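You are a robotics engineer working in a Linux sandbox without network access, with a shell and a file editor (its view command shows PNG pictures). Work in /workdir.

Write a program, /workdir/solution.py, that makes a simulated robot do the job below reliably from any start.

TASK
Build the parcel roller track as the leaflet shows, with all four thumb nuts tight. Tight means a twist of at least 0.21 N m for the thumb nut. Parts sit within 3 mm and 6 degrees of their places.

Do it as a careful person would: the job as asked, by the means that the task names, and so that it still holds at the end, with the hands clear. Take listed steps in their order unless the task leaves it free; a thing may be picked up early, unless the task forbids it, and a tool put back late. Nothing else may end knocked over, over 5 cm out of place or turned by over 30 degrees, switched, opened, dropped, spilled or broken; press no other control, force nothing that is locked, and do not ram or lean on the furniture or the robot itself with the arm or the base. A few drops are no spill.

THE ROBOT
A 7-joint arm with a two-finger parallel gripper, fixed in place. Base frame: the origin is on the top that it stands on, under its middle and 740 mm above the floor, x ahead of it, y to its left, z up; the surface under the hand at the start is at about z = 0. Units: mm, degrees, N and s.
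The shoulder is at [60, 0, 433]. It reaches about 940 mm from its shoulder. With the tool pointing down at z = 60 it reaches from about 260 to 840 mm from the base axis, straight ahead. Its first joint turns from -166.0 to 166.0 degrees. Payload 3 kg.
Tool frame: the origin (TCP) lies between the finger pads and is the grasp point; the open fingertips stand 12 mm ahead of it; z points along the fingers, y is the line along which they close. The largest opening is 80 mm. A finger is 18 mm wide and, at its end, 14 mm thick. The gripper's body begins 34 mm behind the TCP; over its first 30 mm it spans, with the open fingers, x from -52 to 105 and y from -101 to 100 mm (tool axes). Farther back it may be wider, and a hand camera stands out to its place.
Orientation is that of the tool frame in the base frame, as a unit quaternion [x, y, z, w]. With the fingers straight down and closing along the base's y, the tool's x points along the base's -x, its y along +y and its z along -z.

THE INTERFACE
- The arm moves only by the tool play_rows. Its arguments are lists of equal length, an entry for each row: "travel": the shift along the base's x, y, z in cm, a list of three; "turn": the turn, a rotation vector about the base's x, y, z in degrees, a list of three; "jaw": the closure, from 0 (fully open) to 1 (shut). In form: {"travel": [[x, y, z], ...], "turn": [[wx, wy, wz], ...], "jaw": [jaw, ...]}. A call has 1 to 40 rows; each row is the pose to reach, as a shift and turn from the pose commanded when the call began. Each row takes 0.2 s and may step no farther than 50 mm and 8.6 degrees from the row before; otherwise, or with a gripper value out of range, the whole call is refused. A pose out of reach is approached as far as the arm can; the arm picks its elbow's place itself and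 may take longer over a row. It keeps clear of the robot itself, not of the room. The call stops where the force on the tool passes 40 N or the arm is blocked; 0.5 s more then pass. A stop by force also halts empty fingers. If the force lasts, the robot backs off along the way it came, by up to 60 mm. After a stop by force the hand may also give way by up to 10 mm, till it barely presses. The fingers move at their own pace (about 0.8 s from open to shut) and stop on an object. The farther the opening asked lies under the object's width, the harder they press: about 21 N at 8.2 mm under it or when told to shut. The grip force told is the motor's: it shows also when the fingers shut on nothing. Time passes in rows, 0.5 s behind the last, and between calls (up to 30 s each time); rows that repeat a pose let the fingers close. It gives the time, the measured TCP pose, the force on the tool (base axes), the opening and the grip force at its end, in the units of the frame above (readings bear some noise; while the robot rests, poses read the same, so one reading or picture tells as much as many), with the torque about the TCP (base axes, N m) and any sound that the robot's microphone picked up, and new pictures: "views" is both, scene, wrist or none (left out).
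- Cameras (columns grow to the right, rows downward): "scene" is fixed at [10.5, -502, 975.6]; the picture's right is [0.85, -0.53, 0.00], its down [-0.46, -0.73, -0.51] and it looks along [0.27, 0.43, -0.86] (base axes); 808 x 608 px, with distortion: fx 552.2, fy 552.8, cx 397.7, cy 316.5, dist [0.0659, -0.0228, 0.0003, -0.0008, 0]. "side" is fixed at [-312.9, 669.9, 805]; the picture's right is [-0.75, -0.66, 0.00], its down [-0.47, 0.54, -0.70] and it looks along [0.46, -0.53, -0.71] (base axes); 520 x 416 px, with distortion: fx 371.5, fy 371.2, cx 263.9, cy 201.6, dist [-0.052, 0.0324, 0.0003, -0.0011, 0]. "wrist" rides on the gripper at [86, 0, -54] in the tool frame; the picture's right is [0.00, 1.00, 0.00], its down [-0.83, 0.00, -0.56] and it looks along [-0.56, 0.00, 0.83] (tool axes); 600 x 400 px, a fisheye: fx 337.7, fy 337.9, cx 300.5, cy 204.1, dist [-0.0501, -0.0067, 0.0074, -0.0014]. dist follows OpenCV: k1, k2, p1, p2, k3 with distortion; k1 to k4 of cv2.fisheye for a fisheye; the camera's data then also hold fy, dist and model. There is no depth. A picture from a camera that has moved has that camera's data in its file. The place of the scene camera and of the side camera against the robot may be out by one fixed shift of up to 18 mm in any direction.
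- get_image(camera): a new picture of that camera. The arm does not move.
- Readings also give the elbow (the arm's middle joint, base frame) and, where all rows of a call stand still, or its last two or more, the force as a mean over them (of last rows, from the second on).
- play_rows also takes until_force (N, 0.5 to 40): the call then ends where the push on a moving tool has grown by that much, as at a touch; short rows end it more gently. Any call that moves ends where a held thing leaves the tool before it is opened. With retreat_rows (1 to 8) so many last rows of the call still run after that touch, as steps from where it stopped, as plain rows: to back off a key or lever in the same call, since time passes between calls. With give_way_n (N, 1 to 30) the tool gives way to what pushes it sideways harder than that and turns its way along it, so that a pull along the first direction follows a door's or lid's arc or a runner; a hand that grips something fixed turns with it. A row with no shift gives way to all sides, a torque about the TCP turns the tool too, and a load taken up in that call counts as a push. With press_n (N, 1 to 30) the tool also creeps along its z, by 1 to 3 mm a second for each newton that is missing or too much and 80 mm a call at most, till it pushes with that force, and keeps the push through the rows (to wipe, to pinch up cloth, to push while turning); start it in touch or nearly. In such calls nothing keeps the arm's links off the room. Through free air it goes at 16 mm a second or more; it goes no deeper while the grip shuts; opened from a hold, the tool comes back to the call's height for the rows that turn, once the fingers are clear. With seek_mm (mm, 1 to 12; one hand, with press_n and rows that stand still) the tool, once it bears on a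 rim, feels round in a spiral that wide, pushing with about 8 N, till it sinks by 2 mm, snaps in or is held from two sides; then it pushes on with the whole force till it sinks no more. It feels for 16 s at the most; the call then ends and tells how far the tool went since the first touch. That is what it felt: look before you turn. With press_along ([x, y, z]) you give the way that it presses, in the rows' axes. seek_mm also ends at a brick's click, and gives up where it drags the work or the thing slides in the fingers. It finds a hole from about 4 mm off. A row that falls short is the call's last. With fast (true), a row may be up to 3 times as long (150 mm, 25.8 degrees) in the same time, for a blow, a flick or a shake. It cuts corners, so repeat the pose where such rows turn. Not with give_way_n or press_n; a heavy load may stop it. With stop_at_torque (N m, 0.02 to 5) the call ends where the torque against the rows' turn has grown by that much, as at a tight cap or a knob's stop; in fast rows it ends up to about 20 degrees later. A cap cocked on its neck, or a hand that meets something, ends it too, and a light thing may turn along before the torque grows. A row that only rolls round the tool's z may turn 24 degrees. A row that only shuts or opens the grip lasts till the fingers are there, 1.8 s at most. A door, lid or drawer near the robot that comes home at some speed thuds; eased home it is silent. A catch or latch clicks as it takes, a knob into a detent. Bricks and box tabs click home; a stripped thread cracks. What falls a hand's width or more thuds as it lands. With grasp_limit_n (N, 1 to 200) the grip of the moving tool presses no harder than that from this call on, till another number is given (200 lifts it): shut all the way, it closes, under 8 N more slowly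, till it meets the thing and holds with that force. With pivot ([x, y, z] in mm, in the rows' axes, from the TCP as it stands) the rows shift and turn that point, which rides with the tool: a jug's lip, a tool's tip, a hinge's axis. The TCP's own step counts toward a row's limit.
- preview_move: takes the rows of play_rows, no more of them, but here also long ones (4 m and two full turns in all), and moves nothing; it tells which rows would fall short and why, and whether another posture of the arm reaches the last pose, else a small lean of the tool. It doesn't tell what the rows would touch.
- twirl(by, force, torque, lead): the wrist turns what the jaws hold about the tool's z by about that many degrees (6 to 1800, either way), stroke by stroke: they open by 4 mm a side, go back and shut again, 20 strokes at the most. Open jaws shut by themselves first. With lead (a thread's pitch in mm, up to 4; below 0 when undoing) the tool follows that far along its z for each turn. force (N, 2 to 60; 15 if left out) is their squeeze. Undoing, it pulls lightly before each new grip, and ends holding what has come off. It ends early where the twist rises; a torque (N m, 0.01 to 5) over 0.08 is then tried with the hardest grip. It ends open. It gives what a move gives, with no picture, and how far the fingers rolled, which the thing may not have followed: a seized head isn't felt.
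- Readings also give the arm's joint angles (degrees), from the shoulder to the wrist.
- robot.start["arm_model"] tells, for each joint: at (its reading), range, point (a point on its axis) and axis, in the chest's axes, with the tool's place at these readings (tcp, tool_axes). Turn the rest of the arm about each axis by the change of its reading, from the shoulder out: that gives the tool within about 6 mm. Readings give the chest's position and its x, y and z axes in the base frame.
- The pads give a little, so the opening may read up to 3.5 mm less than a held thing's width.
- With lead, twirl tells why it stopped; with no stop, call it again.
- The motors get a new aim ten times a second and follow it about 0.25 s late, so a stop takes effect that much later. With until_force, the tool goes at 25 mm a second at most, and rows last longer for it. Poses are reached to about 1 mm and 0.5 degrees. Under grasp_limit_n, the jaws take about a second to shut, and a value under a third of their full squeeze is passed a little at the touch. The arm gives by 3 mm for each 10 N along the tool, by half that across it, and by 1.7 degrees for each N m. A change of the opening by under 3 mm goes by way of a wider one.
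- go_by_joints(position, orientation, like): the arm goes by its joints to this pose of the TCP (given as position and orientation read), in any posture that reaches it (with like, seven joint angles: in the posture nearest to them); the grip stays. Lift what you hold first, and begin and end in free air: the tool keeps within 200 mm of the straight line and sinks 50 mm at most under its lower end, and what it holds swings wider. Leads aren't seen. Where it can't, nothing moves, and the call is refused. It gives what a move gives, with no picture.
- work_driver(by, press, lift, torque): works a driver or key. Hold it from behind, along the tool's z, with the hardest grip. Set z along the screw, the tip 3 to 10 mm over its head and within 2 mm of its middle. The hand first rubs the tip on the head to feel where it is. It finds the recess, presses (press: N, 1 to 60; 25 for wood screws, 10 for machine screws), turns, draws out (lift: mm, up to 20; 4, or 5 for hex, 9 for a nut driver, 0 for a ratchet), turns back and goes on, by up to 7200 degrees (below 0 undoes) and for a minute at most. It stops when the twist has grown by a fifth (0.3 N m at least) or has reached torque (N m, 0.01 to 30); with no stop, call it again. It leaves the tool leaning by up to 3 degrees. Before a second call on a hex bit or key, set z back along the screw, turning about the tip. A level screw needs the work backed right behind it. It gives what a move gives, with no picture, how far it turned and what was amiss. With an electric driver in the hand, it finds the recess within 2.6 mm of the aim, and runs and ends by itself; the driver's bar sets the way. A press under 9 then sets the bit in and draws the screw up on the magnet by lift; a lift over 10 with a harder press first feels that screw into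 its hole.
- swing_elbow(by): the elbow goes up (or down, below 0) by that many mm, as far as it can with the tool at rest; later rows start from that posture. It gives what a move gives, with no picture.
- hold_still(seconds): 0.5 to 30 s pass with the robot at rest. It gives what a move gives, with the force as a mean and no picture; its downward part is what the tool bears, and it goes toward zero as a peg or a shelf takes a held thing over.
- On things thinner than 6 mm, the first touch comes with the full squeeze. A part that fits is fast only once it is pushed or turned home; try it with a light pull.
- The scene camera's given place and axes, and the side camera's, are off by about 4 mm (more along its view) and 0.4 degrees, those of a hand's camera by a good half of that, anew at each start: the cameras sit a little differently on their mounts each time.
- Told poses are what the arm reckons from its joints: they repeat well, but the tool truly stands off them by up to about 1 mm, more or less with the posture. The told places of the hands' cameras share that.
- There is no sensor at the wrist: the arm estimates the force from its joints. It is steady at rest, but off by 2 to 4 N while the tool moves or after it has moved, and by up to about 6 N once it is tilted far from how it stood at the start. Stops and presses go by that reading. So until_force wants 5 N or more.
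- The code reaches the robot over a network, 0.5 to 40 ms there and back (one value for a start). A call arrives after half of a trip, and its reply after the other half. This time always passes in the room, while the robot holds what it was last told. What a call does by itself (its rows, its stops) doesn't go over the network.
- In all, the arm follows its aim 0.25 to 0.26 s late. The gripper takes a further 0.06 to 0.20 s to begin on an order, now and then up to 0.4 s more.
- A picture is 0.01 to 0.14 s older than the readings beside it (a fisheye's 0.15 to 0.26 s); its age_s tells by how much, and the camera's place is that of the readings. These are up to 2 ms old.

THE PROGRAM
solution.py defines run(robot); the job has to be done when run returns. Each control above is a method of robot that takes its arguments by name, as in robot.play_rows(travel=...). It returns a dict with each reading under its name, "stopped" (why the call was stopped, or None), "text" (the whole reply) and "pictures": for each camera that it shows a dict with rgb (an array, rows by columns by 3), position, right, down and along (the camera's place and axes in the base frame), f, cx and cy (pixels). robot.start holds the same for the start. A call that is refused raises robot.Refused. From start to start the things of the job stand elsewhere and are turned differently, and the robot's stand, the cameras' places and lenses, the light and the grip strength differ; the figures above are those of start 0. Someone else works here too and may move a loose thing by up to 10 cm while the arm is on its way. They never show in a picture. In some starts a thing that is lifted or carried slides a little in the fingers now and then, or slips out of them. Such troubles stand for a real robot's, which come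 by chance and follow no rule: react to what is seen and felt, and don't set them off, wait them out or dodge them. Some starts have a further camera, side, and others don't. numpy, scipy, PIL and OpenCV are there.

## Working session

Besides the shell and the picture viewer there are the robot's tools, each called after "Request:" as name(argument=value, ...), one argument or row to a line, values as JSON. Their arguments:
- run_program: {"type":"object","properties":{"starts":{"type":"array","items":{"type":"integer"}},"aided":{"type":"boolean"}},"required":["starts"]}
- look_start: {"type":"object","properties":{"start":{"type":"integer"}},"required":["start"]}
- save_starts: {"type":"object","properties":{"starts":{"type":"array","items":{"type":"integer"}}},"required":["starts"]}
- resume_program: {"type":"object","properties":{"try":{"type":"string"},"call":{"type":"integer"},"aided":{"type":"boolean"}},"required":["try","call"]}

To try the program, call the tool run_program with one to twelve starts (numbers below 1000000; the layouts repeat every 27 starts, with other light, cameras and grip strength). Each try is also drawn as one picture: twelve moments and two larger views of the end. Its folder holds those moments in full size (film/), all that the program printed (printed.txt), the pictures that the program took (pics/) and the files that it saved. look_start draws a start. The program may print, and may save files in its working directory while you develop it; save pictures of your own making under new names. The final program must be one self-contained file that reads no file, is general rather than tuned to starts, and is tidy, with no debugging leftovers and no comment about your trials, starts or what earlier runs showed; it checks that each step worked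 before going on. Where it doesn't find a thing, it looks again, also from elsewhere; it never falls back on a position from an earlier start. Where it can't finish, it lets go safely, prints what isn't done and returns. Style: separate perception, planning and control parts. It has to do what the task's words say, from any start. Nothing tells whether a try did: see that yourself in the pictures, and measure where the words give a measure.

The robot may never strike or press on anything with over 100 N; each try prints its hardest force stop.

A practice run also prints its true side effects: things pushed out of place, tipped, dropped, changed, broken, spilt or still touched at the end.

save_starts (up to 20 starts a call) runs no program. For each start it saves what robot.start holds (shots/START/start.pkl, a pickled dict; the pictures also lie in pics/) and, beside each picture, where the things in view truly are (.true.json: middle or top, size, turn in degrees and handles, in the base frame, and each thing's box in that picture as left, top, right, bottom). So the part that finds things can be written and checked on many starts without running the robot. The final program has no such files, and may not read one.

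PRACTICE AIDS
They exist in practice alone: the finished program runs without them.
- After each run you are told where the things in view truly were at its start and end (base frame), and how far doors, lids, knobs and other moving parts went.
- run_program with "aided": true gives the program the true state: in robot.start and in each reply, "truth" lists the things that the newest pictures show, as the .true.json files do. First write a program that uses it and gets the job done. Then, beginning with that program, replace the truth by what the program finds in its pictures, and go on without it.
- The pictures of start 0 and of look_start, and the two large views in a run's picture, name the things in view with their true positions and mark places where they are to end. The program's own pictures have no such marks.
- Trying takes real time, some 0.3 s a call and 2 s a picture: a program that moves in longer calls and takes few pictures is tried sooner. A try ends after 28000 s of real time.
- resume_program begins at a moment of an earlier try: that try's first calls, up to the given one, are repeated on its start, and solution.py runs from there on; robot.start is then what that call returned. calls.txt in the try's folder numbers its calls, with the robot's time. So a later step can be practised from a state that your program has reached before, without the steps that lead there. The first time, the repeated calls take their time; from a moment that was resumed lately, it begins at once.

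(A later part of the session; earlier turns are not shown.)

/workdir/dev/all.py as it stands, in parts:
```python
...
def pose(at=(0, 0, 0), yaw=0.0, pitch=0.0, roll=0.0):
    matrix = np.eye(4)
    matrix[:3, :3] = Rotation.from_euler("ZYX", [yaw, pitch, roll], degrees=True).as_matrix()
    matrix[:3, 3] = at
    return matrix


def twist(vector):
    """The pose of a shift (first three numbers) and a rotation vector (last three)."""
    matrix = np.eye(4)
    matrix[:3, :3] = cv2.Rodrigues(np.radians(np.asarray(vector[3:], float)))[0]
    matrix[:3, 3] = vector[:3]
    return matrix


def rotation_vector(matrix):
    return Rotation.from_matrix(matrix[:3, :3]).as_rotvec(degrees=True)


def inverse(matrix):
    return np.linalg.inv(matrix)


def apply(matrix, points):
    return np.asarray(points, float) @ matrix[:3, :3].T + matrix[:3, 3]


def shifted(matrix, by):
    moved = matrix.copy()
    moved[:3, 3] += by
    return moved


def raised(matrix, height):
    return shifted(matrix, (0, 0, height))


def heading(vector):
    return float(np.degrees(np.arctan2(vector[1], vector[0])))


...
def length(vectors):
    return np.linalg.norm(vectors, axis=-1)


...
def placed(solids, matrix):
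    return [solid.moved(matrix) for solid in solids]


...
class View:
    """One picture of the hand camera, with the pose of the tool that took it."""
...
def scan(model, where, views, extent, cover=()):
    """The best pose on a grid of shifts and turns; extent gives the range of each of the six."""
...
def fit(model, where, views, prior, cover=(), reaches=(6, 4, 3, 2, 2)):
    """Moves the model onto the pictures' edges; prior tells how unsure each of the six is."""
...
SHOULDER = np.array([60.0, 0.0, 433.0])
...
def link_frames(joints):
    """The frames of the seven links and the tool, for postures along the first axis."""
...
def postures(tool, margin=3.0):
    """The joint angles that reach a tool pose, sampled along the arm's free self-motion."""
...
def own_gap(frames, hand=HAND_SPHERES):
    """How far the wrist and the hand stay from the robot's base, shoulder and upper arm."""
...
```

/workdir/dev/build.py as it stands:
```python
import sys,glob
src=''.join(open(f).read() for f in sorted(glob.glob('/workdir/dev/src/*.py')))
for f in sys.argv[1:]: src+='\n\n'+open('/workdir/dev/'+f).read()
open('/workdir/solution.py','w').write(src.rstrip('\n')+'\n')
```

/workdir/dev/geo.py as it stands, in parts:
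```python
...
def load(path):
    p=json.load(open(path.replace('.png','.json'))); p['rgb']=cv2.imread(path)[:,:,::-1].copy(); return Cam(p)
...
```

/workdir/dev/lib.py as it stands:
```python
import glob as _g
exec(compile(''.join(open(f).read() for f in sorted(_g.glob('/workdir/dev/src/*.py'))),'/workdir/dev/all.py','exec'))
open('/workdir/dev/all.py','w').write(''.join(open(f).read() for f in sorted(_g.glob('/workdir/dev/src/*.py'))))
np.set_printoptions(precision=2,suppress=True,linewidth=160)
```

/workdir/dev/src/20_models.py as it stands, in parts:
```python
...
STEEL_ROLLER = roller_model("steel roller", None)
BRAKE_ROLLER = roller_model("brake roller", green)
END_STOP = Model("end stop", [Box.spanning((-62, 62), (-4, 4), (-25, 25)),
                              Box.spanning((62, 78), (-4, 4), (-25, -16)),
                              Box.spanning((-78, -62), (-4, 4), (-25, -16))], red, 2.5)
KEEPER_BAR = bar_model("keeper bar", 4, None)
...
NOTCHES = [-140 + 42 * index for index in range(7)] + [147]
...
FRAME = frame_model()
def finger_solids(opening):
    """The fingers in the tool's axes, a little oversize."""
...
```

View /workdir/v/a.png

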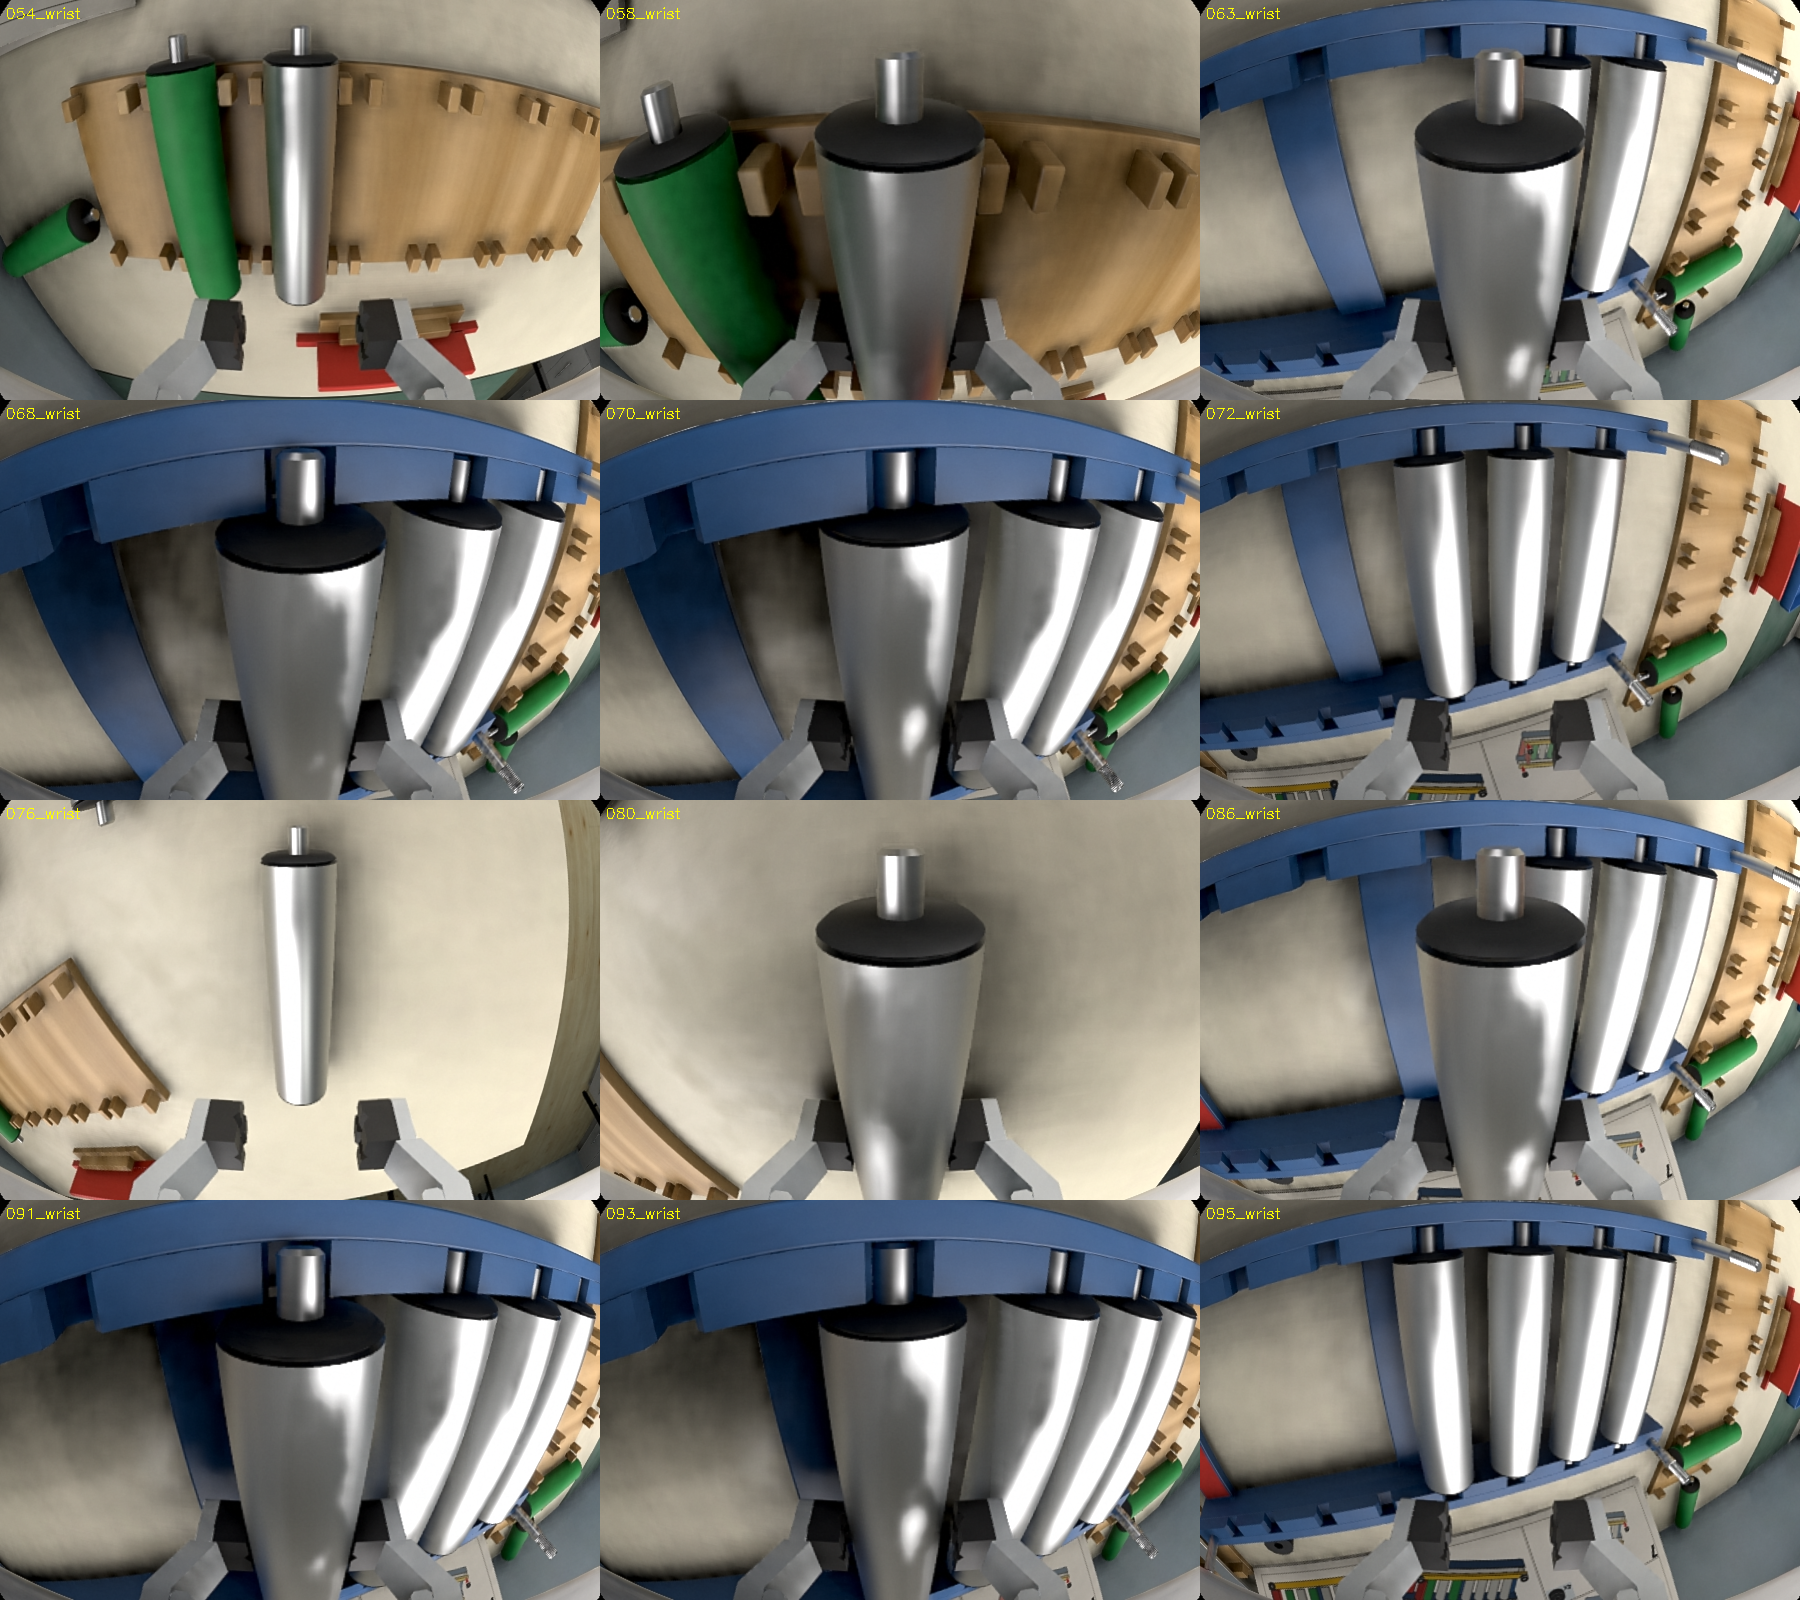

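```bash
cd /workdir/dev; cat > truth.py <<'EOF'
from util import *
DOWN=pose(pitch=180)
def things(i):
    out={}
    for f in sorted(glob.glob(f'/workdir/shots/{i}/pics/*.true.json')):
        for t in json.load(open(f))['things']: out[(t['name'],tuple(t['centre']))]=t
    return list(out.values())
def frame_of(i):
    t=[t for t in things(i) if t['name']=='track frame'][0]; return pose((*t['centre'][:2],0),t['yaw'])
EOF
cat > t2.py <<'EOF'
from truth import *
def ok(T,m=4):
    J=postures(T,m)
    if not len(J): return -99
    J=J[J[:,1]>-60]
    if not len(J): return -99
    fr=link_frames(J); g=own_gap(fr); 
    g=np.where(fr[3][:,2,3]>350,g,-99)
    return g.max()
for i in range(27):
    F=frame_of(i); s=np.sign((SHOULDER-F[:3,3])@F[:3,1]); R=F@pose((0,78*s,80))
    rr=length(R[:2,3]-SHOULDER[:2])
    res=[]
    for off in (0,-40,40,-80,80):
        res.append(max(ok(R@pose((off,0,0),y)@DOWN) for y in (0,180)))
    res2=[max(ok(R@pose(yaw=y,pitch=p)@DOWN) for y in (0,180)) for p in (-30,-15,15)]
    st=[length(apply(F,(x,78*s,0))[:2]-SHOULDER[:2]) for x in (-172,172)]
    print(i,F[:2,3],round(heading(F[:3,0])),'near rail r',round(rr),'studs',np.round(st),'off',np.round(res),'pitch',np.round(res2))
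EOF
python3 t2.py
```

```text
0 [315. 135.] -90 near rail r 223 studs [354. 181.] off [ 9.  9.  9. 26.  7.] pitch [2. 7. 7.]
1 [302. 137.] -84 near rail r 209 studs [334. 187.] off [ 9.  9.  9. 16. -2.] pitch [2. 7. 7.]
2 [304. 156.] -91 near rail r 229 studs [370. 164.] off [ 9. 15.  9. 46.  9.] pitch [3. 7. 7.]
3 [300. 245.] -90 near rail r 294 studs [447. 178.] off [ 52.  85.  19. 114.   9.] pitch [75. 64. 64.]
4 [323. 265.] -88 near rail r 321 studs [470. 211.] off [ 66. 104.  31. 134.  12.] pitch [89. 78. 78.]
5 [252. 318.] -90 near rail r 338 studs [503. 185.] off [ 90. 128.  54. 166.  27.] pitch [125. 107.  74.]
6 [342. 145.] -105 near rail r 265 studs [416. 162.] off [26. 51. 18. 85. 12.] pitch [37. 31. 31.]
7 [308. 139.] -94 near rail r 223 studs [365. 161.] off [ 9. 11.  9. 39.  5.] pitch [2. 7. 7.]
8 [312. 261.] -88 near rail r 311 studs [462. 200.] off [ 61.  99.  27. 128.   9.] pitch [85. 74. 74.]
9 [297. 170.] -91 near rail r 234 studs [380. 156.] off [ 9. 25.  9. 59.  9.] pitch [10.  8.  8.]
10 [355. 147.] -93 near rail r 265 studs [394. 209.] off [31. 36. 30. 59. 28.] pitch [29. 31. 31.]
11 [300. 245.] -90 near rail r 294 studs [447. 178.] off [ 52.  85.  19. 114.   9.] pitch [75. 64. 64.]
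12 [283. 353.] -86 near rail r 377 studs [536. 236.] off [127. 163.  95. 197.  68.] pitch [160. 143. 107.]
13 [446.  47.] -136 near rail r 347 studs [507. 209.] off [163. 192. 135. 223. 107.] pitch [181. 173. 173.]
14 [346. 317.] -89 near rail r 378 studs [529. 255.] off [122. 153.  85. 183.  51.] pitch [146. 134. 125.]
15 [346. 138.] -94 near rail r 253 studs [384. 198.] off [24. 28. 22. 50. 20.] pitch [21. 24. 24.]
16 [317. 302.] -96 near rail r 358 studs [520. 213.] off [111. 143.  83. 176.  47.] pitch [142. 126.  95.]
17 [285. 214.] 92 near rail r 257 studs [158. 408.] off [21.  9. 55.  9. 79.] pitch [40. 31. 31.]
18 [309. 239.] -94 near rail r 298 studs [455. 175.] off [ 57.  91.  23. 121.   9.] pitch [79. 69. 69.]
19 [356. 258.] -85 near rail r 333 studs [469. 247.] off [ 64.  96.  41. 132.  38.] pitch [82. 73. 73.]
20 [380. -40.] -132 near rail r 262 studs [402. 187.] off [ 91. 117.  66. 144.  42.] pitch [107. 100. 100.]
21 [333. 203.] -101 near rail r 293 studs [450. 171.] off [ 46.  83.  17. 119.  10.] pitch [68. 57. 57.]
22 [300. 261.] -90 near rail r 307 studs [462. 185.] off [ 67.  96.  31. 128.   9.] pitch [90. 79. 70.]
23 [302. 268.] -88 near rail r 312 studs [465. 194.] off [ 68. 100.  32. 131.   9.] pitch [91. 80. 75.]
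24 [339. 345.] -86 near rail r 395 studs [545. 271.] off [138. 167. 102. 199.  66.] pitch [164. 152. 135.]
25 [347. 256.] -102 near rail r 344 studs [505. 204.] off [100. 131.  62. 162.  28.] pitch [124. 113. 100.]
26 [333.  36.] -88 near rail r 198 studs [279. 244.] off [15. 15. 13. 14. 17.] pitch [10. 14. 14.]
```

```bash
cd /workdir/dev; cat > exp_base.py <<'EOF'
DOWN=pose(pitch=180)
np.set_printoptions(precision=2,suppress=True,linewidth=200)
MOUNT0=pose((85.1,0.5,-53.5),pitch=-34.24)@pose(yaw=90)@twist((0,0,0,.19,-.1,.27))
class Arm:
    def __init__(s,robot):
        s.robot=robot; s.jaw=0.0; s.note(robot.start); s.aim=s.tool
        s.jaw=1.0 if s.r['gripper_force']>5 else 1-s.gap/80
    def note(s,r):
        s.r=r; T=pose(r['position']); T[:3,:3]=Rotation.from_quat(r['orientation']).as_matrix(); s.tool=T; s.gap=r['finger_gap']; return r
    def show(s,t):
        r=s.r; print(t,r['position'],'err',s.tool[:3,3]-s.aim[:3,3],rotation_vector(s.tool@inverse(s.aim)),'F',r['ft_force'],'gap',r['finger_gap'],r['gripper_force'],(r['stopped'] or '')[:60],'t',r['time_s'],[ (k,r[k]) for k in r if 'sound' in k or 'hear' in k])
    def joint(s,T):
        J=postures(T,6); like=J[np.argmin(np.abs(J[:,2])+0.3*np.abs(J[:,1])+0.2*np.abs(J[:,4]))]
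        s.note(s.robot.go_by_joints(position=T[:3,3].tolist(),orientation=Rotation.from_matrix(T[:3,:3]).as_quat().tolist(),like=like.tolist())); s.aim=T
    def rows(s,d=(0,0,0),**kw):
        return s.to(shifted(s.aim,d),**kw)
    def to(s,T,step=30,hold=0,opening=None,**kw):
        if opening is not None: s.jaw=float(np.clip(1-opening/80,0,1))
        d=T[:3,3]-s.aim[:3,3]; w=rotation_vector(T@inverse(s.aim))
        n=int(max(1,np.ceil(length(d)/step),np.ceil(length(w)/8)))
        t=list(np.arange(1,n+1)/n)+[1]*hold
        r=s.note(s.robot.play_rows(travel=[(d*k/10).tolist() for k in t],turn=[(w*k).tolist() for k in t],jaw=[s.jaw]*len(t),**kw))
        if r['stopped']:
            k=(s.tool[:3,3]-s.aim[:3,3])@d/max(d@d,1e-6); T=shifted(s.aim,d*k)
        s.aim=T
        return r
    def settle(s,T,n=3):
        for i in range(n):
            e=T[:3,3]-s.tool[:3,3]; print('  settle',e)
            if length(e)<0.25: break
            s.rows(e,hold=1)
    def look(s):
        r=s.rows(views='wrist'); v=View(r['pictures']['wrist'],s.gap,MOUNT0); v.tool[:3,3]=r['position']; v.cover=placed(finger_solids(s.gap),v.tool); s.tool=v.tool.copy(); return v
def descr(T):
    return np.r_[T[:3,3],Rotation.from_matrix(T[:3,:3]).as_euler('ZYX',degrees=True)]
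def locate(model,W,v,ext,prior,cover=()):
    W=scan(model,W,[v],np.array(ext,float),cover); return fit(model,W,[v],prior,cover)
def pick(a,m,W,up,opening,ext=(4,4,0,0,0,3),prior=(3,3,.3,0,0,3),lean=0):
    a.joint(raised(W@pose(pitch=lean),up+100)@DOWN); a.to(raised(W,up)@pose(pitch=lean)@DOWN@pose((0,0,-80)),opening=opening,hold=1)
    v=a.look(); f=locate(m,W,v,ext,prior); print(m.name,descr(f.where),round(f.support,2),f.spread)
    W=f.where; T=raised(W,up)@pose(pitch=lean)@DOWN; a.to(T,step=20,hold=1); a.show('down'); a.settle(T); a.rows(opening=0); a.show('shut'); a.look()
    held=inverse(a.tool)@W
    a.rows((0,0,110),hold=3); a.show('lift'); return held
def place(a,m,held,seat,z,F,hprior=(2,2,2,1,2,2),hover=105):
    H=raised(F@seat,hover)@inverse(held)
    a.joint(raised(H,40)); a.to(H,hold=1); v=a.look()
    g=fit(m,v.tool@held,[v],hprior); print('in hand',descr(inverse(v.tool@held)@g.where),round(g.support,2),g.spread)
    cover=placed(m.solids,g.where); held=inverse(v.tool)@g.where
    f=locate(FRAME,F,v,(3,3,0,0,0,1),(3,3,2,.3,.3,1),cover); print('frame',descr(f.where),round(f.support,2))
    F2=pose((*f.where[:2,3],0),heading(f.where[:3,0]))
    T=raised(F2@seat,z)@inverse(held)
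    return T
EOF
cat > exp2.py <<'EOF'
def run(robot):
    a=Arm(robot)
    F=pose((315,135,0),-90)
    parts=[(BRAKE_ROLLER,None,0),(STEEL_ROLLER,(93,267,15),76),(BRAKE_ROLLER,(606,499,15),23)]
    for k,(m,c,yaw) in enumerate(parts):
        held=inverse(DOWN)@pose((0,0,-2)) if c is None else pick(a,m,pose(c,yaw),2,36)
        T=place(a,m,held,pose((NOTCHES[4+k],0,0),90),50,F)
        a.to(T,step=15,hold=1); a.show('above'); a.settle(T); a.rows((0,0,-7),step=2,until_force=6,hold=1); a.show('low')
        a.rows(opening=33); a.show('open'); a.rows((0,0,110))
    m=END_STOP
    held=pick(a,m,pose((335,590,33),0),17,24)
    T=place(a,m,held,pose((147,0,0),90),70,F,hover=125)
    a.to(T,step=15,hold=1); a.show('above'); a.settle(T); a.look(); a.rows((0,0,-20),step=2,until_force=6,hold=1); a.show('low'); a.look()
    a.rows(opening=14); a.show('open'); a.look(); a.rows((0,0,70)); a.look(); a.rows((0,0,60))
    m=KEEPER_BAR
    for y,side in ((-92,1),(-134,-1)):
        held=pick(a,m,pose((370,y,20),0),4,27,(0,4,0,0,0,2),(0,3,.3,0,0,2))
        T=place(a,m,held,pose((0,78*side,0),180),96,F,(0,2,1,1,1,2),hover=115)
        a.to(T,step=15,hold=1); a.show('above'); a.settle(T); a.look(); a.rows((0,0,-20),step=2,until_force=6,hold=1); a.show('low'); a.look()
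        if a.r['position'][2]>86: break
        a.rows(opening=27); a.show('open'); a.look(); a.rows((0,0,90)); a.look()
EOF
python3 build.py exp_base.py exp2.py
```

```text
(no output)
```

Request:
resume_program(
  try="006_start0",
  call=84,
)

```text
start 0: the program crashed; ended at 117 s after 1 calls; force stops 0; side effects: track roller is still touched; picture: runs/007_start0/film.png
truly, at the start (base frame, mm): track frame middle [315.0, 135.0, 45.0], turned -90.0 degrees; steel roller middle [93.0, 267.0, 15.0], turned 166.0 degrees; steel roller middle [260.0, 450.0, 23.0], turned 0.0 degrees; steel roller middle [65.0, 454.0, 15.0], turned -20.0 degrees; steel roller middle [360.0, 450.0, 23.0], turned 0.0 degrees; brake roller middle [460.0, 450.0, 23.0], turned 0.0 degrees; steel roller middle [410.0, 450.0, 23.0], turned 0.0 degrees; brake roller middle [606.0, 499.0, 15.0], turned 113.0 degrees; end stop middle [335.0, 590.0, 33.0], turned -90.0 degrees; keeper bar middle [370.0, -92.0, 20.0], turned 0.0 degrees; guide rail middle [370.0, -176.0, 24.0], turned 0.0 degrees; keeper bar middle [370.0, -134.0, 20.0], turned 0.0 degrees; guide rail middle [370.0, -218.0, 24.0], turned 0.0 degrees; spacer middle [612.0, -312.0, 10.0], turned 106.0 degrees; spacer middle [144.0, -360.0, 10.0], turned -75.0 degrees; spacer middle [347.0, -298.0, 18.0], turned 135.0 degrees
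truly, at the end (base frame, mm): track frame middle [315.0, 135.0, 45.0], turned -90.0 degrees; steel roller middle [93.0, 267.0, 15.0], turned 166.0 degrees; steel roller middle [314.0, 275.0, 34.0], turned -90.0 degrees; steel roller middle [313.0, 150.0, 34.0], turned -90.0 degrees; steel roller middle [314.0, 233.0, 34.0], turned -90.0 degrees; brake roller middle [459.0, 450.0, 123.0], turned 0.0 degrees; steel roller middle [313.0, 192.0, 34.0], turned -90.0 degrees; brake roller middle [606.0, 499.0, 15.0], turned 113.0 degrees; end stop middle [335.0, 590.0, 33.0], turned -90.0 degrees; keeper bar middle [370.0, -92.0, 20.0], turned 0.0 degrees; guide rail middle [370.0, -176.0, 24.0], turned 0.0 degrees; keeper bar middle [370.0, -134.0, 20.0], turned 0.0 degrees; guide rail middle [370.0, -218.0, 24.0], turned 0.0 degrees; spacer middle [612.0, -312.0, 10.0], turned 106.0 degrees; spacer middle [144.0, -360.0, 10.0], turned -75.0 degrees; spacer middle [347.0, -298.0, 18.0], turned 135.0 degrees
Traceback (most recent call last):
  File "solution.py", line 685, in run
    T=place(a,m,held,pose((NOTCHES[4+k],0,0),90),50,F)
  File "solution.py", line 670, in place
    a.joint(raised(H,40)); a.to(H,hold=1); v=a.look()
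    ~~~~~~~^^^^^^^^^^^^^^
  File "solution.py", line 638, in joint
    s.note(s.robot.go_by_joints(position=T[:3,3].tolist(),orientation=Rotation.from_matrix(T[:3,:3]).as_quat().tolist(),like=like.tolist())); s.aim=T
           ~~~~~~~~~~~~~~~~~~~~^^^^^^^^^^^^^^^^^^^^^^^^^^^^^^^^^^^^^^^^^^^^^^^^^^^^^^^^^^^^^^^^^^^^^^^^^^^^^^^^^^^^^^^^^^^^^^^^^^^^^^^^^^^^
Refused: it found no way there; nothing moved
```

```bash
cd /workdir/dev; cat > exp3.py <<'EOF'
def run(robot):
    a=Arm(robot); print(a.r['joint angles'])
    def go(T,like=True):
        J=postures(T,6); L=J[np.argmin(np.abs(J[:,2])+0.3*np.abs(J[:,1])+0.2*np.abs(J[:,4]))]
        kw=dict(like=L.tolist()) if like else {}
        try:
            r=robot.go_by_joints(position=T[:3,3].tolist(),orientation=Rotation.from_matrix(T[:3,:3]).as_quat().tolist(),**kw)
            print('ok',T[:3,3],L,r['joint angles'],r['time_s'],own_gap(link_frames(L))); print(r['text'][:100]); return True
        except robot.Refused as e:
            print('refused',T[:3,3],L,like,e,own_gap(link_frames(L))); return False
    T=pose((315,107,147))@DOWN
    go(T) or go(T,False)
    go(pose((459,451,200),90)@DOWN); go(T)
    go(pose((400,107,200))@DOWN); go(T)
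    for x in (300,280,260,240): go(pose((x,107,147))@DOWN)
    for x in (300,280,260,240,220,200): go(pose((x,60,147),180)@DOWN)
    for x in (300,280,260,240,220): go(pose((x,60,147),90)@DOWN)
EOF
python3 build.py exp_base.py exp3.py
```

```text
(no output)
```

Request:
resume_program(
  try="006_start0",
  call=84,
)

```text
start 0: the program crashed; ended at 125 s after 15 calls; force stops 0; side effects: track roller is still touched; picture: runs/008_start0/film.png
truly, at the start (base frame, mm): track frame middle [315.0, 135.0, 45.0], turned -90.0 degrees; steel roller middle [93.0, 267.0, 15.0], turned 166.0 degrees; steel roller middle [260.0, 450.0, 23.0], turned 0.0 degrees; steel roller middle [65.0, 454.0, 15.0], turned -20.0 degrees; steel roller middle [360.0, 450.0, 23.0], turned 0.0 degrees; brake roller middle [460.0, 450.0, 23.0], turned 0.0 degrees; steel roller middle [410.0, 450.0, 23.0], turned 0.0 degrees; brake roller middle [606.0, 499.0, 15.0], turned 113.0 degrees; end stop middle [335.0, 590.0, 33.0], turned -90.0 degrees; keeper bar middle [370.0, -92.0, 20.0], turned 0.0 degrees; guide rail middle [370.0, -176.0, 24.0], turned 0.0 degrees; keeper bar middle [370.0, -134.0, 20.0], turned 0.0 degrees; guide rail middle [370.0, -218.0, 24.0], turned 0.0 degrees; spacer middle [612.0, -312.0, 10.0], turned 106.0 degrees; spacer middle [144.0, -360.0, 10.0], turned -75.0 degrees; spacer middle [347.0, -298.0, 18.0], turned 135.0 degrees
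truly, at the end (base frame, mm): track frame middle [315.0, 135.0, 45.0], turned -90.0 degrees; steel roller middle [93.0, 267.0, 15.0], turned 166.0 degrees; steel roller middle [314.0, 275.0, 34.0], turned -90.0 degrees; steel roller middle [313.0, 150.0, 34.0], turned -90.0 degrees; steel roller middle [314.0, 233.0, 34.0], turned -90.0 degrees; brake roller middle [398.0, 107.0, 199.0], turned -90.0 degrees; steel roller middle [313.0, 192.0, 34.0], turned -90.0 degrees; brake roller middle [606.0, 499.0, 15.0], turned 113.0 degrees; end stop middle [335.0, 590.0, 33.0], turned -90.0 degrees; keeper bar middle [370.0, -92.0, 20.0], turned 0.0 degrees; guide rail middle [370.0, -176.0, 24.0], turned 0.0 degrees; keeper bar middle [370.0, -134.0, 20.0], turned 0.0 degrees; guide rail middle [370.0, -218.0, 24.0], turned 0.0 degrees; spacer middle [612.0, -312.0, 10.0], turned 106.0 degrees; spacer middle [144.0, -360.0, 10.0], turned -75.0 degrees; spacer middle [347.0, -298.0, 18.0], turned 135.0 degrees
: [399.7, 106.0, 199.9]
orientation: [0.001, 1.0, 0.0, -0.001]
ft_force: [0.9,
refused [315. 107. 147.] [  11.48   19.92   17.22  146.38  157.99  -15.61 -131.  ] True it found no way there; nothing moved [96.66]
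refused [300. 107. 147.] [  34.91   18.58  -17.28  149.   -157.39  -14.26 -183.5 ] True it found no way there; nothing moved [84.25]
refused [280. 107. 147.] [  35.49   16.83  -16.37  152.28 -157.74  -12.44 -182.  ] True it found no way there; nothing moved [68.37]
refused [260. 107. 147.] [  36.23   15.16  -15.46  155.47 -157.88  -10.67 -180.5 ] True it found no way there; nothing moved [53.46]
refused [240. 107. 147.] [  37.09   13.55  -14.51  158.58 -157.79   -8.93 -179.  ] True it found no way there; nothing moved [39.82]
refused [300.  60. 147.] [  23.87   17.09  -16.61  151.8  -157.55  -12.71  -14.  ] True it found no way there; nothing moved [112.81]
refused [280.  60. 147.] [  6.87  15.26  15.88 155.32 157.36 -10.79  44.5 ] True it found no way there; nothing moved [93.74]
refused [260.  60. 147.] [  23.19   13.48  -14.91  158.78 -157.08   -8.86  -14.  ] True it found no way there; nothing moved [74.88]
refused [240.  60. 147.] [  22.21   11.79  -12.95  162.04 -157.83   -6.97  -12.5 ] True it found no way there; nothing moved [56.32]
refused [220.  60. 147.] [ 20.11  10.14  11.06 165.38 157.43  -5.05  53.5 ] True it found no way there; nothing moved [38.16]
Traceback (most recent call last):
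  File "solution.py", line 694, in run
    for x in (300,280,260,240,220,200): go(pose((x,60,147),180)@DOWN)
                                        ~~^^^^^^^^^^^^^^^^^^^^^^^^^^^
  File "solution.py", line 682, in go
    J=postures(T,6); L=J[np.argmin(np.abs(J[:,2])+0.3*np.abs(J[:,1])+0.2*np.abs(J[:,4]))]
                         ~~~~~~~~~^^^^^^^^^^^^^^^^^^^^^^^^^^^^^^^^^^^^^^^^^^^^^^^^^^^^^^
ValueError: attempt to get argmin of an empty sequence
```

```bash
cd /workdir/runs; cat $(ls -d * | tail -1)/printed.txt | grep -v '^time_s\|^position\|^orient' | cut -c1-220
```

```text
[46.3, 38.3, 2.1, 113.3, -3.8, 28.8, -38.2]
refused [315. 107. 147.] [  11.48   19.92   17.22  146.38  157.99  -15.61 -131.  ] True it found no way there; nothing moved [96.66]
ok [315. 107. 147.] [  11.48   19.92   17.22  146.38  157.99  -15.61 -131.  ] [65.7, 8.9, -25.7, 170.0, 60.9, 4.1, -20.7] 119.8 [96.66]
ft_force: [0
ok [459. 451. 200.] [ 47.59  28.55   0.91 115.84  -0.75  35.61 -41.  ] [46.3, 28.6, 2.1, 115.8, -1.6, 35.6, -40.3] 122.3 [360.61]
ft_force: 
refused [315. 107. 147.] [  11.48   19.92   17.22  146.38  157.99  -15.61 -131.  ] True it found no way there; nothing moved [96.66]
ok [400. 107. 200.] [ 18.28  -0.9   -0.82 163.94  -0.04  16.95  17.5 ] [20.4, -0.9, -3.1, 164.0, -0.2, 17.0, 17.6] 124.4 [147.44]
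ft_force: [0.9,
refused [315. 107. 147.] [  11.48   19.92   17.22  146.38  157.99  -15.61 -131.  ] True it found no way there; nothing moved [96.66]
refused [300. 107. 147.] [  34.91   18.58  -17.28  149.   -157.39  -14.26 -183.5 ] True it found no way there; nothing moved [84.25]
refused [280. 107. 147.] [  35.49   16.83  -16.37  152.28 -157.74  -12.44 -182.  ] True it found no way there; nothing moved [68.37]
refused [260. 107. 147.] [  36.23   15.16  -15.46  155.47 -157.88  -10.67 -180.5 ] True it found no way there; nothing moved [53.46]
refused [240. 107. 147.] [  37.09   13.55  -14.51  158.58 -157.79   -8.93 -179.  ] True it found no way there; nothing moved [39.82]
refused [300.  60. 147.] [  23.87   17.09  -16.61  151.8  -157.55  -12.71  -14.  ] True it found no way there; nothing moved [112.81]
refused [280.  60. 147.] [  6.87  15.26  15.88 155.32 157.36 -10.79  44.5 ] True it found no way there; nothing moved [93.74]
refused [260.  60. 147.] [  23.19   13.48  -14.91  158.78 -157.08   -8.86  -14.  ] True it found no way there; nothing moved [74.88]
refused [240.  60. 147.] [  22.21   11.79  -12.95  162.04 -157.83   -6.97  -12.5 ] True it found no way there; nothing moved [56.32]
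refused [220.  60. 147.] [ 20.11  10.14  11.06 165.38 157.43  -5.05  53.5 ] True it found no way there; nothing moved [38.16]
Traceback (most recent call last):
  File "solution.py", line 694, in run
    for x in (300,280,260,240,220,200): go(pose((x,60,147),180)@DOWN)
                                        ~~^^^^^^^^^^^^^^^^^^^^^^^^^^^
  File "solution.py", line 682, in go
    J=postures(T,6); L=J[np.argmin(np.abs(J[:,2])+0.3*np.abs(J[:,1])+0.2*np.abs(J[:,4]))]
                         ~~~~~~~~~^^^^^^^^^^^^^^^^^^^^^^^^^^^^^^^^^^^^^^^^^^^^^^^^^^^^^^
ValueError: attempt to get argmin of an empty sequence
```

```bash
cd /workdir/dev; cat > t3.py <<'EOF'
from truth import *
s=pickle.load(open('/workdir/shots/0/start.pkl','rb')); print([j['range'] for j in s['arm_model']['joints']] if 'joints' in s['arm_model'] else s['arm_model'])
for r,z,yaw in ((277,147,0),(210,120,0),(210,120,90),(210,80,90),(160,110,180),(160,170,180),(180,170,180)):
    T=pose((60+r,0,z),yaw)@DOWN; J=postures(T,0); J=J[J[:,1]>-40]; J=J[np.abs(J[:,2])<100]; fr=link_frames(J); g=own_gap(fr)
    o=np.argsort(J[:,4]); print(r,z,yaw)
    for k in o[::max(1,len(o)//12)]: print('   ',J[k].round(0),g[k].round(0),fr[3][k,:3,3].round(0))
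EOF
python3 t3.py
```

```text
{'at': [55.11, 7.56, -0.28, 132.99, 0.02, 39.48, 54.83], 'range': [[-164.0, 164.0], [-99.0, 99.0], [-164.0, 164.0], [6.0, 174.0], [-164.0, 164.0], [-33.0, 179.0], [-209.0, 119.0]], 'point': [[60.0, 0.0, 0.0], [60.0, 0.0, 0.0], [83.8, 34.1, 313.3], [130.9, 101.0, 302.4], [308.3, 352.4, 58.3], [308.3, 352.4, 58.3], [359.0, 424.2, -48.7]], 'axis': [[0.0, 0.0, 1.0], [-0.8203, 0.572, 0.0], [0.0753, 0.1079, 0.9913], [-0.8174, 0.576, -0.0007], [0.3664, 0.5191, -0.7722], [-0.8173, 0.5763, -0.0004], [0.0, -0.0007, -1.0]], 'slides': [False, False, False, False, False, False, False], 'tcp': [359.0, 424.2, -148.7], 'tool_axes': [[-1.0, 0.0003, 0.0], [0.0003, 1.0, -0.0007], [0.0, -0.0007, -1.0]]}
277 147 0
    [   9.   20.  -13.  146. -163.  -15. -200.] 87.0 [244.   9. 703.]
    [  34.   23.  -47.  153. -121.  -20.  112.] 87.0 [240.  50. 701.]
    [-117.   86.   72.  168. -107.   83.   52.] 17.0 [ -12. -319.  427.]
    [-77.  17.  55. 167. -78.  14.  55.] 21.0 [ 157. -116.  722.]
    [-31.   8.  16. 171. -54.   3.  38.] 40.0 [175. -43. 735.]
    [ -9.   6.  -1. 174. -32.  -0.  22.] 50.0 [175. -19. 738.]
    [ 27.   7. -12. 171.  51.   2. -36.] 87.0 [176.  39. 736.]
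    [ 70.  14. -49. 168.  74.  11. -53.] 87.0 [163.  98. 727.]
    [ -46.   29.   59.  156.  108.  -26. -100.] 87.0 [243. -86. 690.]
    [ -35.   24.   48.  153.  120.  -20. -112.] 87.0 [240. -51. 700.]
    [ -24.   21.   35.  150.  136.  -17. -128.] 87.0 [241. -29. 703.]
    [ -16.   20.   23.  147.  150.  -16. -144.] 87.0 [242. -17. 703.]
210 120 0
    [  -3.   19.   -4.  156. -163.   -4. -203.] 20.0 [242. -14. 704.]
    [ -17.   17.   -1.  163. -130.   -0.  112.] 20.0 [224. -53. 711.]
    [ -32.   17.   10.  165. -121.    3.   98.] 20.0 [210. -77. 713.]
    [ -59.   19.   33.  168. -113.   11.   85.] 20.0 [ 183. -121.  710.]
    [ -83.   25.   51.  170. -110.   21.   76.] 7.0 [ 147. -173.  696.]
    [ 97.  35. -60. 172. 109.  32. -70.] 20.0 [103. 223. 668.]
    [ 72.  22. -43. 170. 111.  16. -80.] 20.0 [166. 147. 705.]
    [ 43.  17. -19. 167. 117.   6. -92.] 20.0 [200.  94. 713.]
    [  23.   17.   -3.  164.  126.    1. -106.] 20.0 [218.  63. 712.]
    [  13.   18.    4.  161.  135.   -2. -119.] 20.0 [228.  44. 709.]
    [   8.   18.    6.  159.  145.   -3. -132.] 20.0 [235.  31. 707.]
    [   4.   19.    5.  157.  155.   -4. -146.] 20.0 [240.  21. 705.]
210 120 90
    [  -3.   19.   -4.  156. -163.   -4.   67.] 26.0 [242. -14. 704.]
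    [  -5.   19.   -5.  158. -153.   -4.   54.] 26.0 [239. -23. 705.]
    [  -8.   18.   -5.  159. -144.   -3.   40.] 26.0 [234. -34. 707.]
    [ -14.   17.   -3.  162. -134.   -1.   26.] 26.0 [227. -47. 710.]
    [ -26.   17.    5.  164. -124.    2.   13.] 26.0 [215. -67. 712.]
    [ -49.   17.   24.  167. -115.    8.   -0.] 26.0 [ 195. -103.  712.]
    [-107.   46.   63.  173. -110.   43.  -26.] -10.0 [  55. -264.  626.]
    [ -93.   32.   58.  172. -109.   28.  -18.] 0.0 [ 118. -207.  679.]
    [ 106.   44.  -63.  173.  110.   41. -155.] 26.0 [ 65. 257. 635.]
    [  53.   18.  -27.  168.  114.    9. -178.] 26.0 [190. 110. 712.]
    [  28.   17.   -7.  165.  123.    2. -191.] 26.0 [213.  71. 713.]
    [  16.   17.    2.  162.  132.   -1. -204.] 26.0 [226.  50. 710.]
210 80 90
    [  -8.   28.    1.  154. -164.    2.   67.] 26.0 [279. -29. 673.]
    [ -15.   28.    3.  155. -153.    3.   50.] 26.0 [274. -52. 674.]
    [ -25.   27.    8.  157. -142.    6.   34.] 26.0 [263. -81. 676.]
    [ -37.   28.   15.  160. -133.   10.   20.] 26.0 [ 248. -113.  675.]
    [ -48.   29.   23.  161. -128.   14.   12.] 26.0 [ 232. -141.  672.]
    [ -61.   32.   32.  163. -124.   20.    2.] 26.0 [ 209. -176.  664.]
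    [ -75.   37.   41.  165. -121.   28.   -6.] 15.0 [ 174. -219.  647.]
    [ -90.   46.   49.  167. -120.   39.  -16.] -2.0 [ 122. -265.  613.]
    [  76.   38.  -42.  165.  121.   28. -173.] 26.0 [171. 222. 645.]
    [  61.   32.  -32.  163.  124.   20. -182.] 26.0 [207. 178. 664.]
    [  48.   29.  -23.  162.  128.   14. -191.] 26.0 [231. 143. 672.]
    [  37.   28.  -16.  160.  133.   10. -200.] 26.0 [247. 114. 675.]
    [  9.  28.  -1. 154. 162.   2. 116.] 26.0 [279.  33. 673.]
160 110 180
    [ -12.   19.    3.  164. -164.    3.  -26.] 17.0 [238. -35. 705.]
    [ -18.   19.    5.  165. -157.    4.  -36.] 17.0 [233. -50. 705.]
    [ -26.   19.    8.  166. -151.    5.  -47.] 17.0 [226. -66. 706.]
    [ -35.   19.   13.  168. -144.    7.  -58.] 17.0 [217. -85. 706.]
    [ -46.   19.   20.  169. -138.   10.  -68.] 17.0 [ 204. -107.  706.]
    [ -60.   21.   29.  171. -133.   14.  -78.] 14.0 [ 185. -134.  703.]
    [ -75.   24.   40.  173. -128.   19.  -89.] -6.0 [ 158. -166.  697.]
    [ 72.  23. -37. 173. 129.  18.  86.] 17.0 [165. 158. 699.]
    [ 56.  20. -27. 171. 134.  13.  76.] 17.0 [190. 127. 704.]
    [ 43.  19. -18. 169. 140.   9.  66.] 17.0 [208. 102. 706.]
    [ 32.  19. -12. 167. 146.   7.  55.] 17.0 [220.  80. 706.]
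    [ 24.  19.  -7. 166. 152.   5.  44.] 17.0 [228.  62. 706.]
    [ 17.  19.  -4. 165. 159.   4.  34.] 17.0 [234.  46. 705.]
160 170 180
    [  29.    4.  -38.  168. -163.   -9.  -24.] 17.0 [163.   0. 743.]
    [  39.    5.  -50.  168. -157.   -9.  -34.] 17.0 [161.   1. 744.]
    [  48.    5.  -61.  169. -151.   -9.  -42.] 10.0 [159.   1. 744.]
    [  55.    6.  -72.  171. -145.   -9.  -52.] 4.0 [157.   2. 745.]
    [  62.    6.  -81.  172. -138.   -9.  -60.] -1.0 [154.   4. 746.]
    [-115.   -7.   95.  173. -135.  -10.  -65.] -4.0 [153.   5. 746.]
    [  68.    7.  -90.  174. -132.  -10.  -70.] -5.0 [152.   7. 746.]
    [112.  -7. -90. 174. 131. -10.  70.] -5.0 [151.  -7. 746.]
    [-66.   7.  86. 173. 134. -10.  66.] -4.0 [153.  -5. 746.]
    [118.  -6. -98. 172. 138.  -9.  61.] -2.0 [154.  -4. 746.]
    [-58.   6.  76. 171. 142.  -9.  55.] 2.0 [156.  -3. 745.]
    [-51.   5.  66. 170. 148.  -9.  46.] 8.0 [158.  -2. 744.]
    [-42.   5.  55. 169. 155.  -9.  37.] 15.0 [160.  -1. 744.]
    [-33.   5.  42. 168. 161.  -9.  28.] 17.0 [162.  -0. 743.]
180 170 180
    [  22.    6.  -29.  164. -164.  -11.  -23.] 36.0 [174.   3. 739.]
    [  33.    7.  -43.  165. -155.  -11.  -35.] 36.0 [172.   5. 740.]
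    [  43.    7.  -57.  167. -146.  -11.  -47.] 34.0 [170.   8. 740.]
    [  52.    8.  -69.  168. -137.  -11.  -59.] 26.0 [167.  12. 741.]
    [  60.   10.  -79.  171. -128.  -12.  -71.] 9.0 [165.  18. 742.]
    [-117.  -11.   96.  172. -123.  -13.  -77.] 0.0 [164.  23. 742.]
    [-114.  -12.   92.  173. -118.  -13.  -83.] -9.0 [163.  29. 742.]
    [-67.  12.  89. 174. 116. -14.  85.] 15.0 [163. -32. 741.]
    [-64.  11.  85. 172. 121. -13.  79.] 16.0 [163. -25. 742.]
    [-61.  10.  81. 171. 126. -12.  73.] 19.0 [164. -20. 742.]
    [-53.   9.  71. 169. 136. -12.  61.] 24.0 [167. -13. 741.]
    [-44.   8.  59. 167. 145. -11.  49.] 32.0 [169.  -8. 741.]
    [-35.   7.  46. 165. 153. -11.  37.] 36.0 [172.  -5. 740.]
    [-24.   6.  32. 164. 162. -11.  25.] 36.0 [173.  -3. 739.]
```

```bash
cd /workdir/dev; cat > exp3.py <<'EOF'
def run(robot):
    import time
    a=Arm(robot); cur=np.array(a.r['joint angles'])
    def step(q,depth=0):
        nonlocal cur
        T=link_frames(q)[7][0]
        path=np.linspace(cur,q,15); fr=link_frames(path); P=fr[7][:,:3,3]
        line=np.linspace(P[0],P[-1],50); off=length(P[:,None]-line).min(1).max(); sink=min(P[0,2],P[-1,2])-P[:,2].min()
        t0=time.time()
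        try:
            r=robot.go_by_joints(position=T[:3,3].tolist(),orientation=Rotation.from_matrix(T[:3,:3]).as_quat().tolist(),like=q.tolist())
            new=np.array(r['joint angles']); print(' '*depth,'ok',q.round(),'d',(new-q).round(),'span',np.abs(q-cur).max().round(),'off',off.round(),'sink',sink.round(),'gap',own_gap(fr).min().round(),r['time_s'],r['stopped'],round(time.time()-t0,1)); cur=new; return True
        except robot.Refused as e:
            print(' '*depth,'NO',q.round(),'span',np.abs(q-cur).max().round(),'off',off.round(),'sink',sink.round(),'gap',own_gap(fr).min().round(),str(e)[:30],round(time.time()-t0,1))
            if depth>=2: return False
            return step((cur+q)/2,depth+1) and step(q,depth+1)
    def post(T,j5):
        J=postures(T,1); J=J[(J[:,1]>-40)&(np.abs(J[:,2])<100)]; return J[np.argmin(np.abs(J[:,4]-j5))]
    home=post(pose((440,135,260))@DOWN,0)
    for at,yaw,j5 in (((315,135,170),0,60),((315,135,170),0,-110),((315,107,170),0,135),((315,107,170),0,158),((270,60,170),90,-135),((270,60,170),90,-150),((230,-60,170),160,140),((200,100,170),215,-150),((200,100,170),215,158)):
        print(at,yaw,j5); step(home)
        if step(post(pose(at,yaw)@DOWN,j5)):
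            r=robot.play_rows(travel=[[0,0,-1.5],[0,0,-3],[0,0,-4.5]],turn=[[0,0,0]]*3,jaw=[0.5]*3); print('   down',r['position'],r['joint angles'],r['stopped'],r['time_s'])
            r=robot.play_rows(travel=[[0,0,1.5],[0,0,3],[0,0,4.5]],turn=[[0,0,0]]*3,jaw=[0.5]*3); print('   up',r['position'],r['joint angles'],r['stopped'],r['time_s']); cur=np.array(r['joint angles'])
EOF
python3 build.py exp_base.py exp3.py
```

```text
(no output)
```

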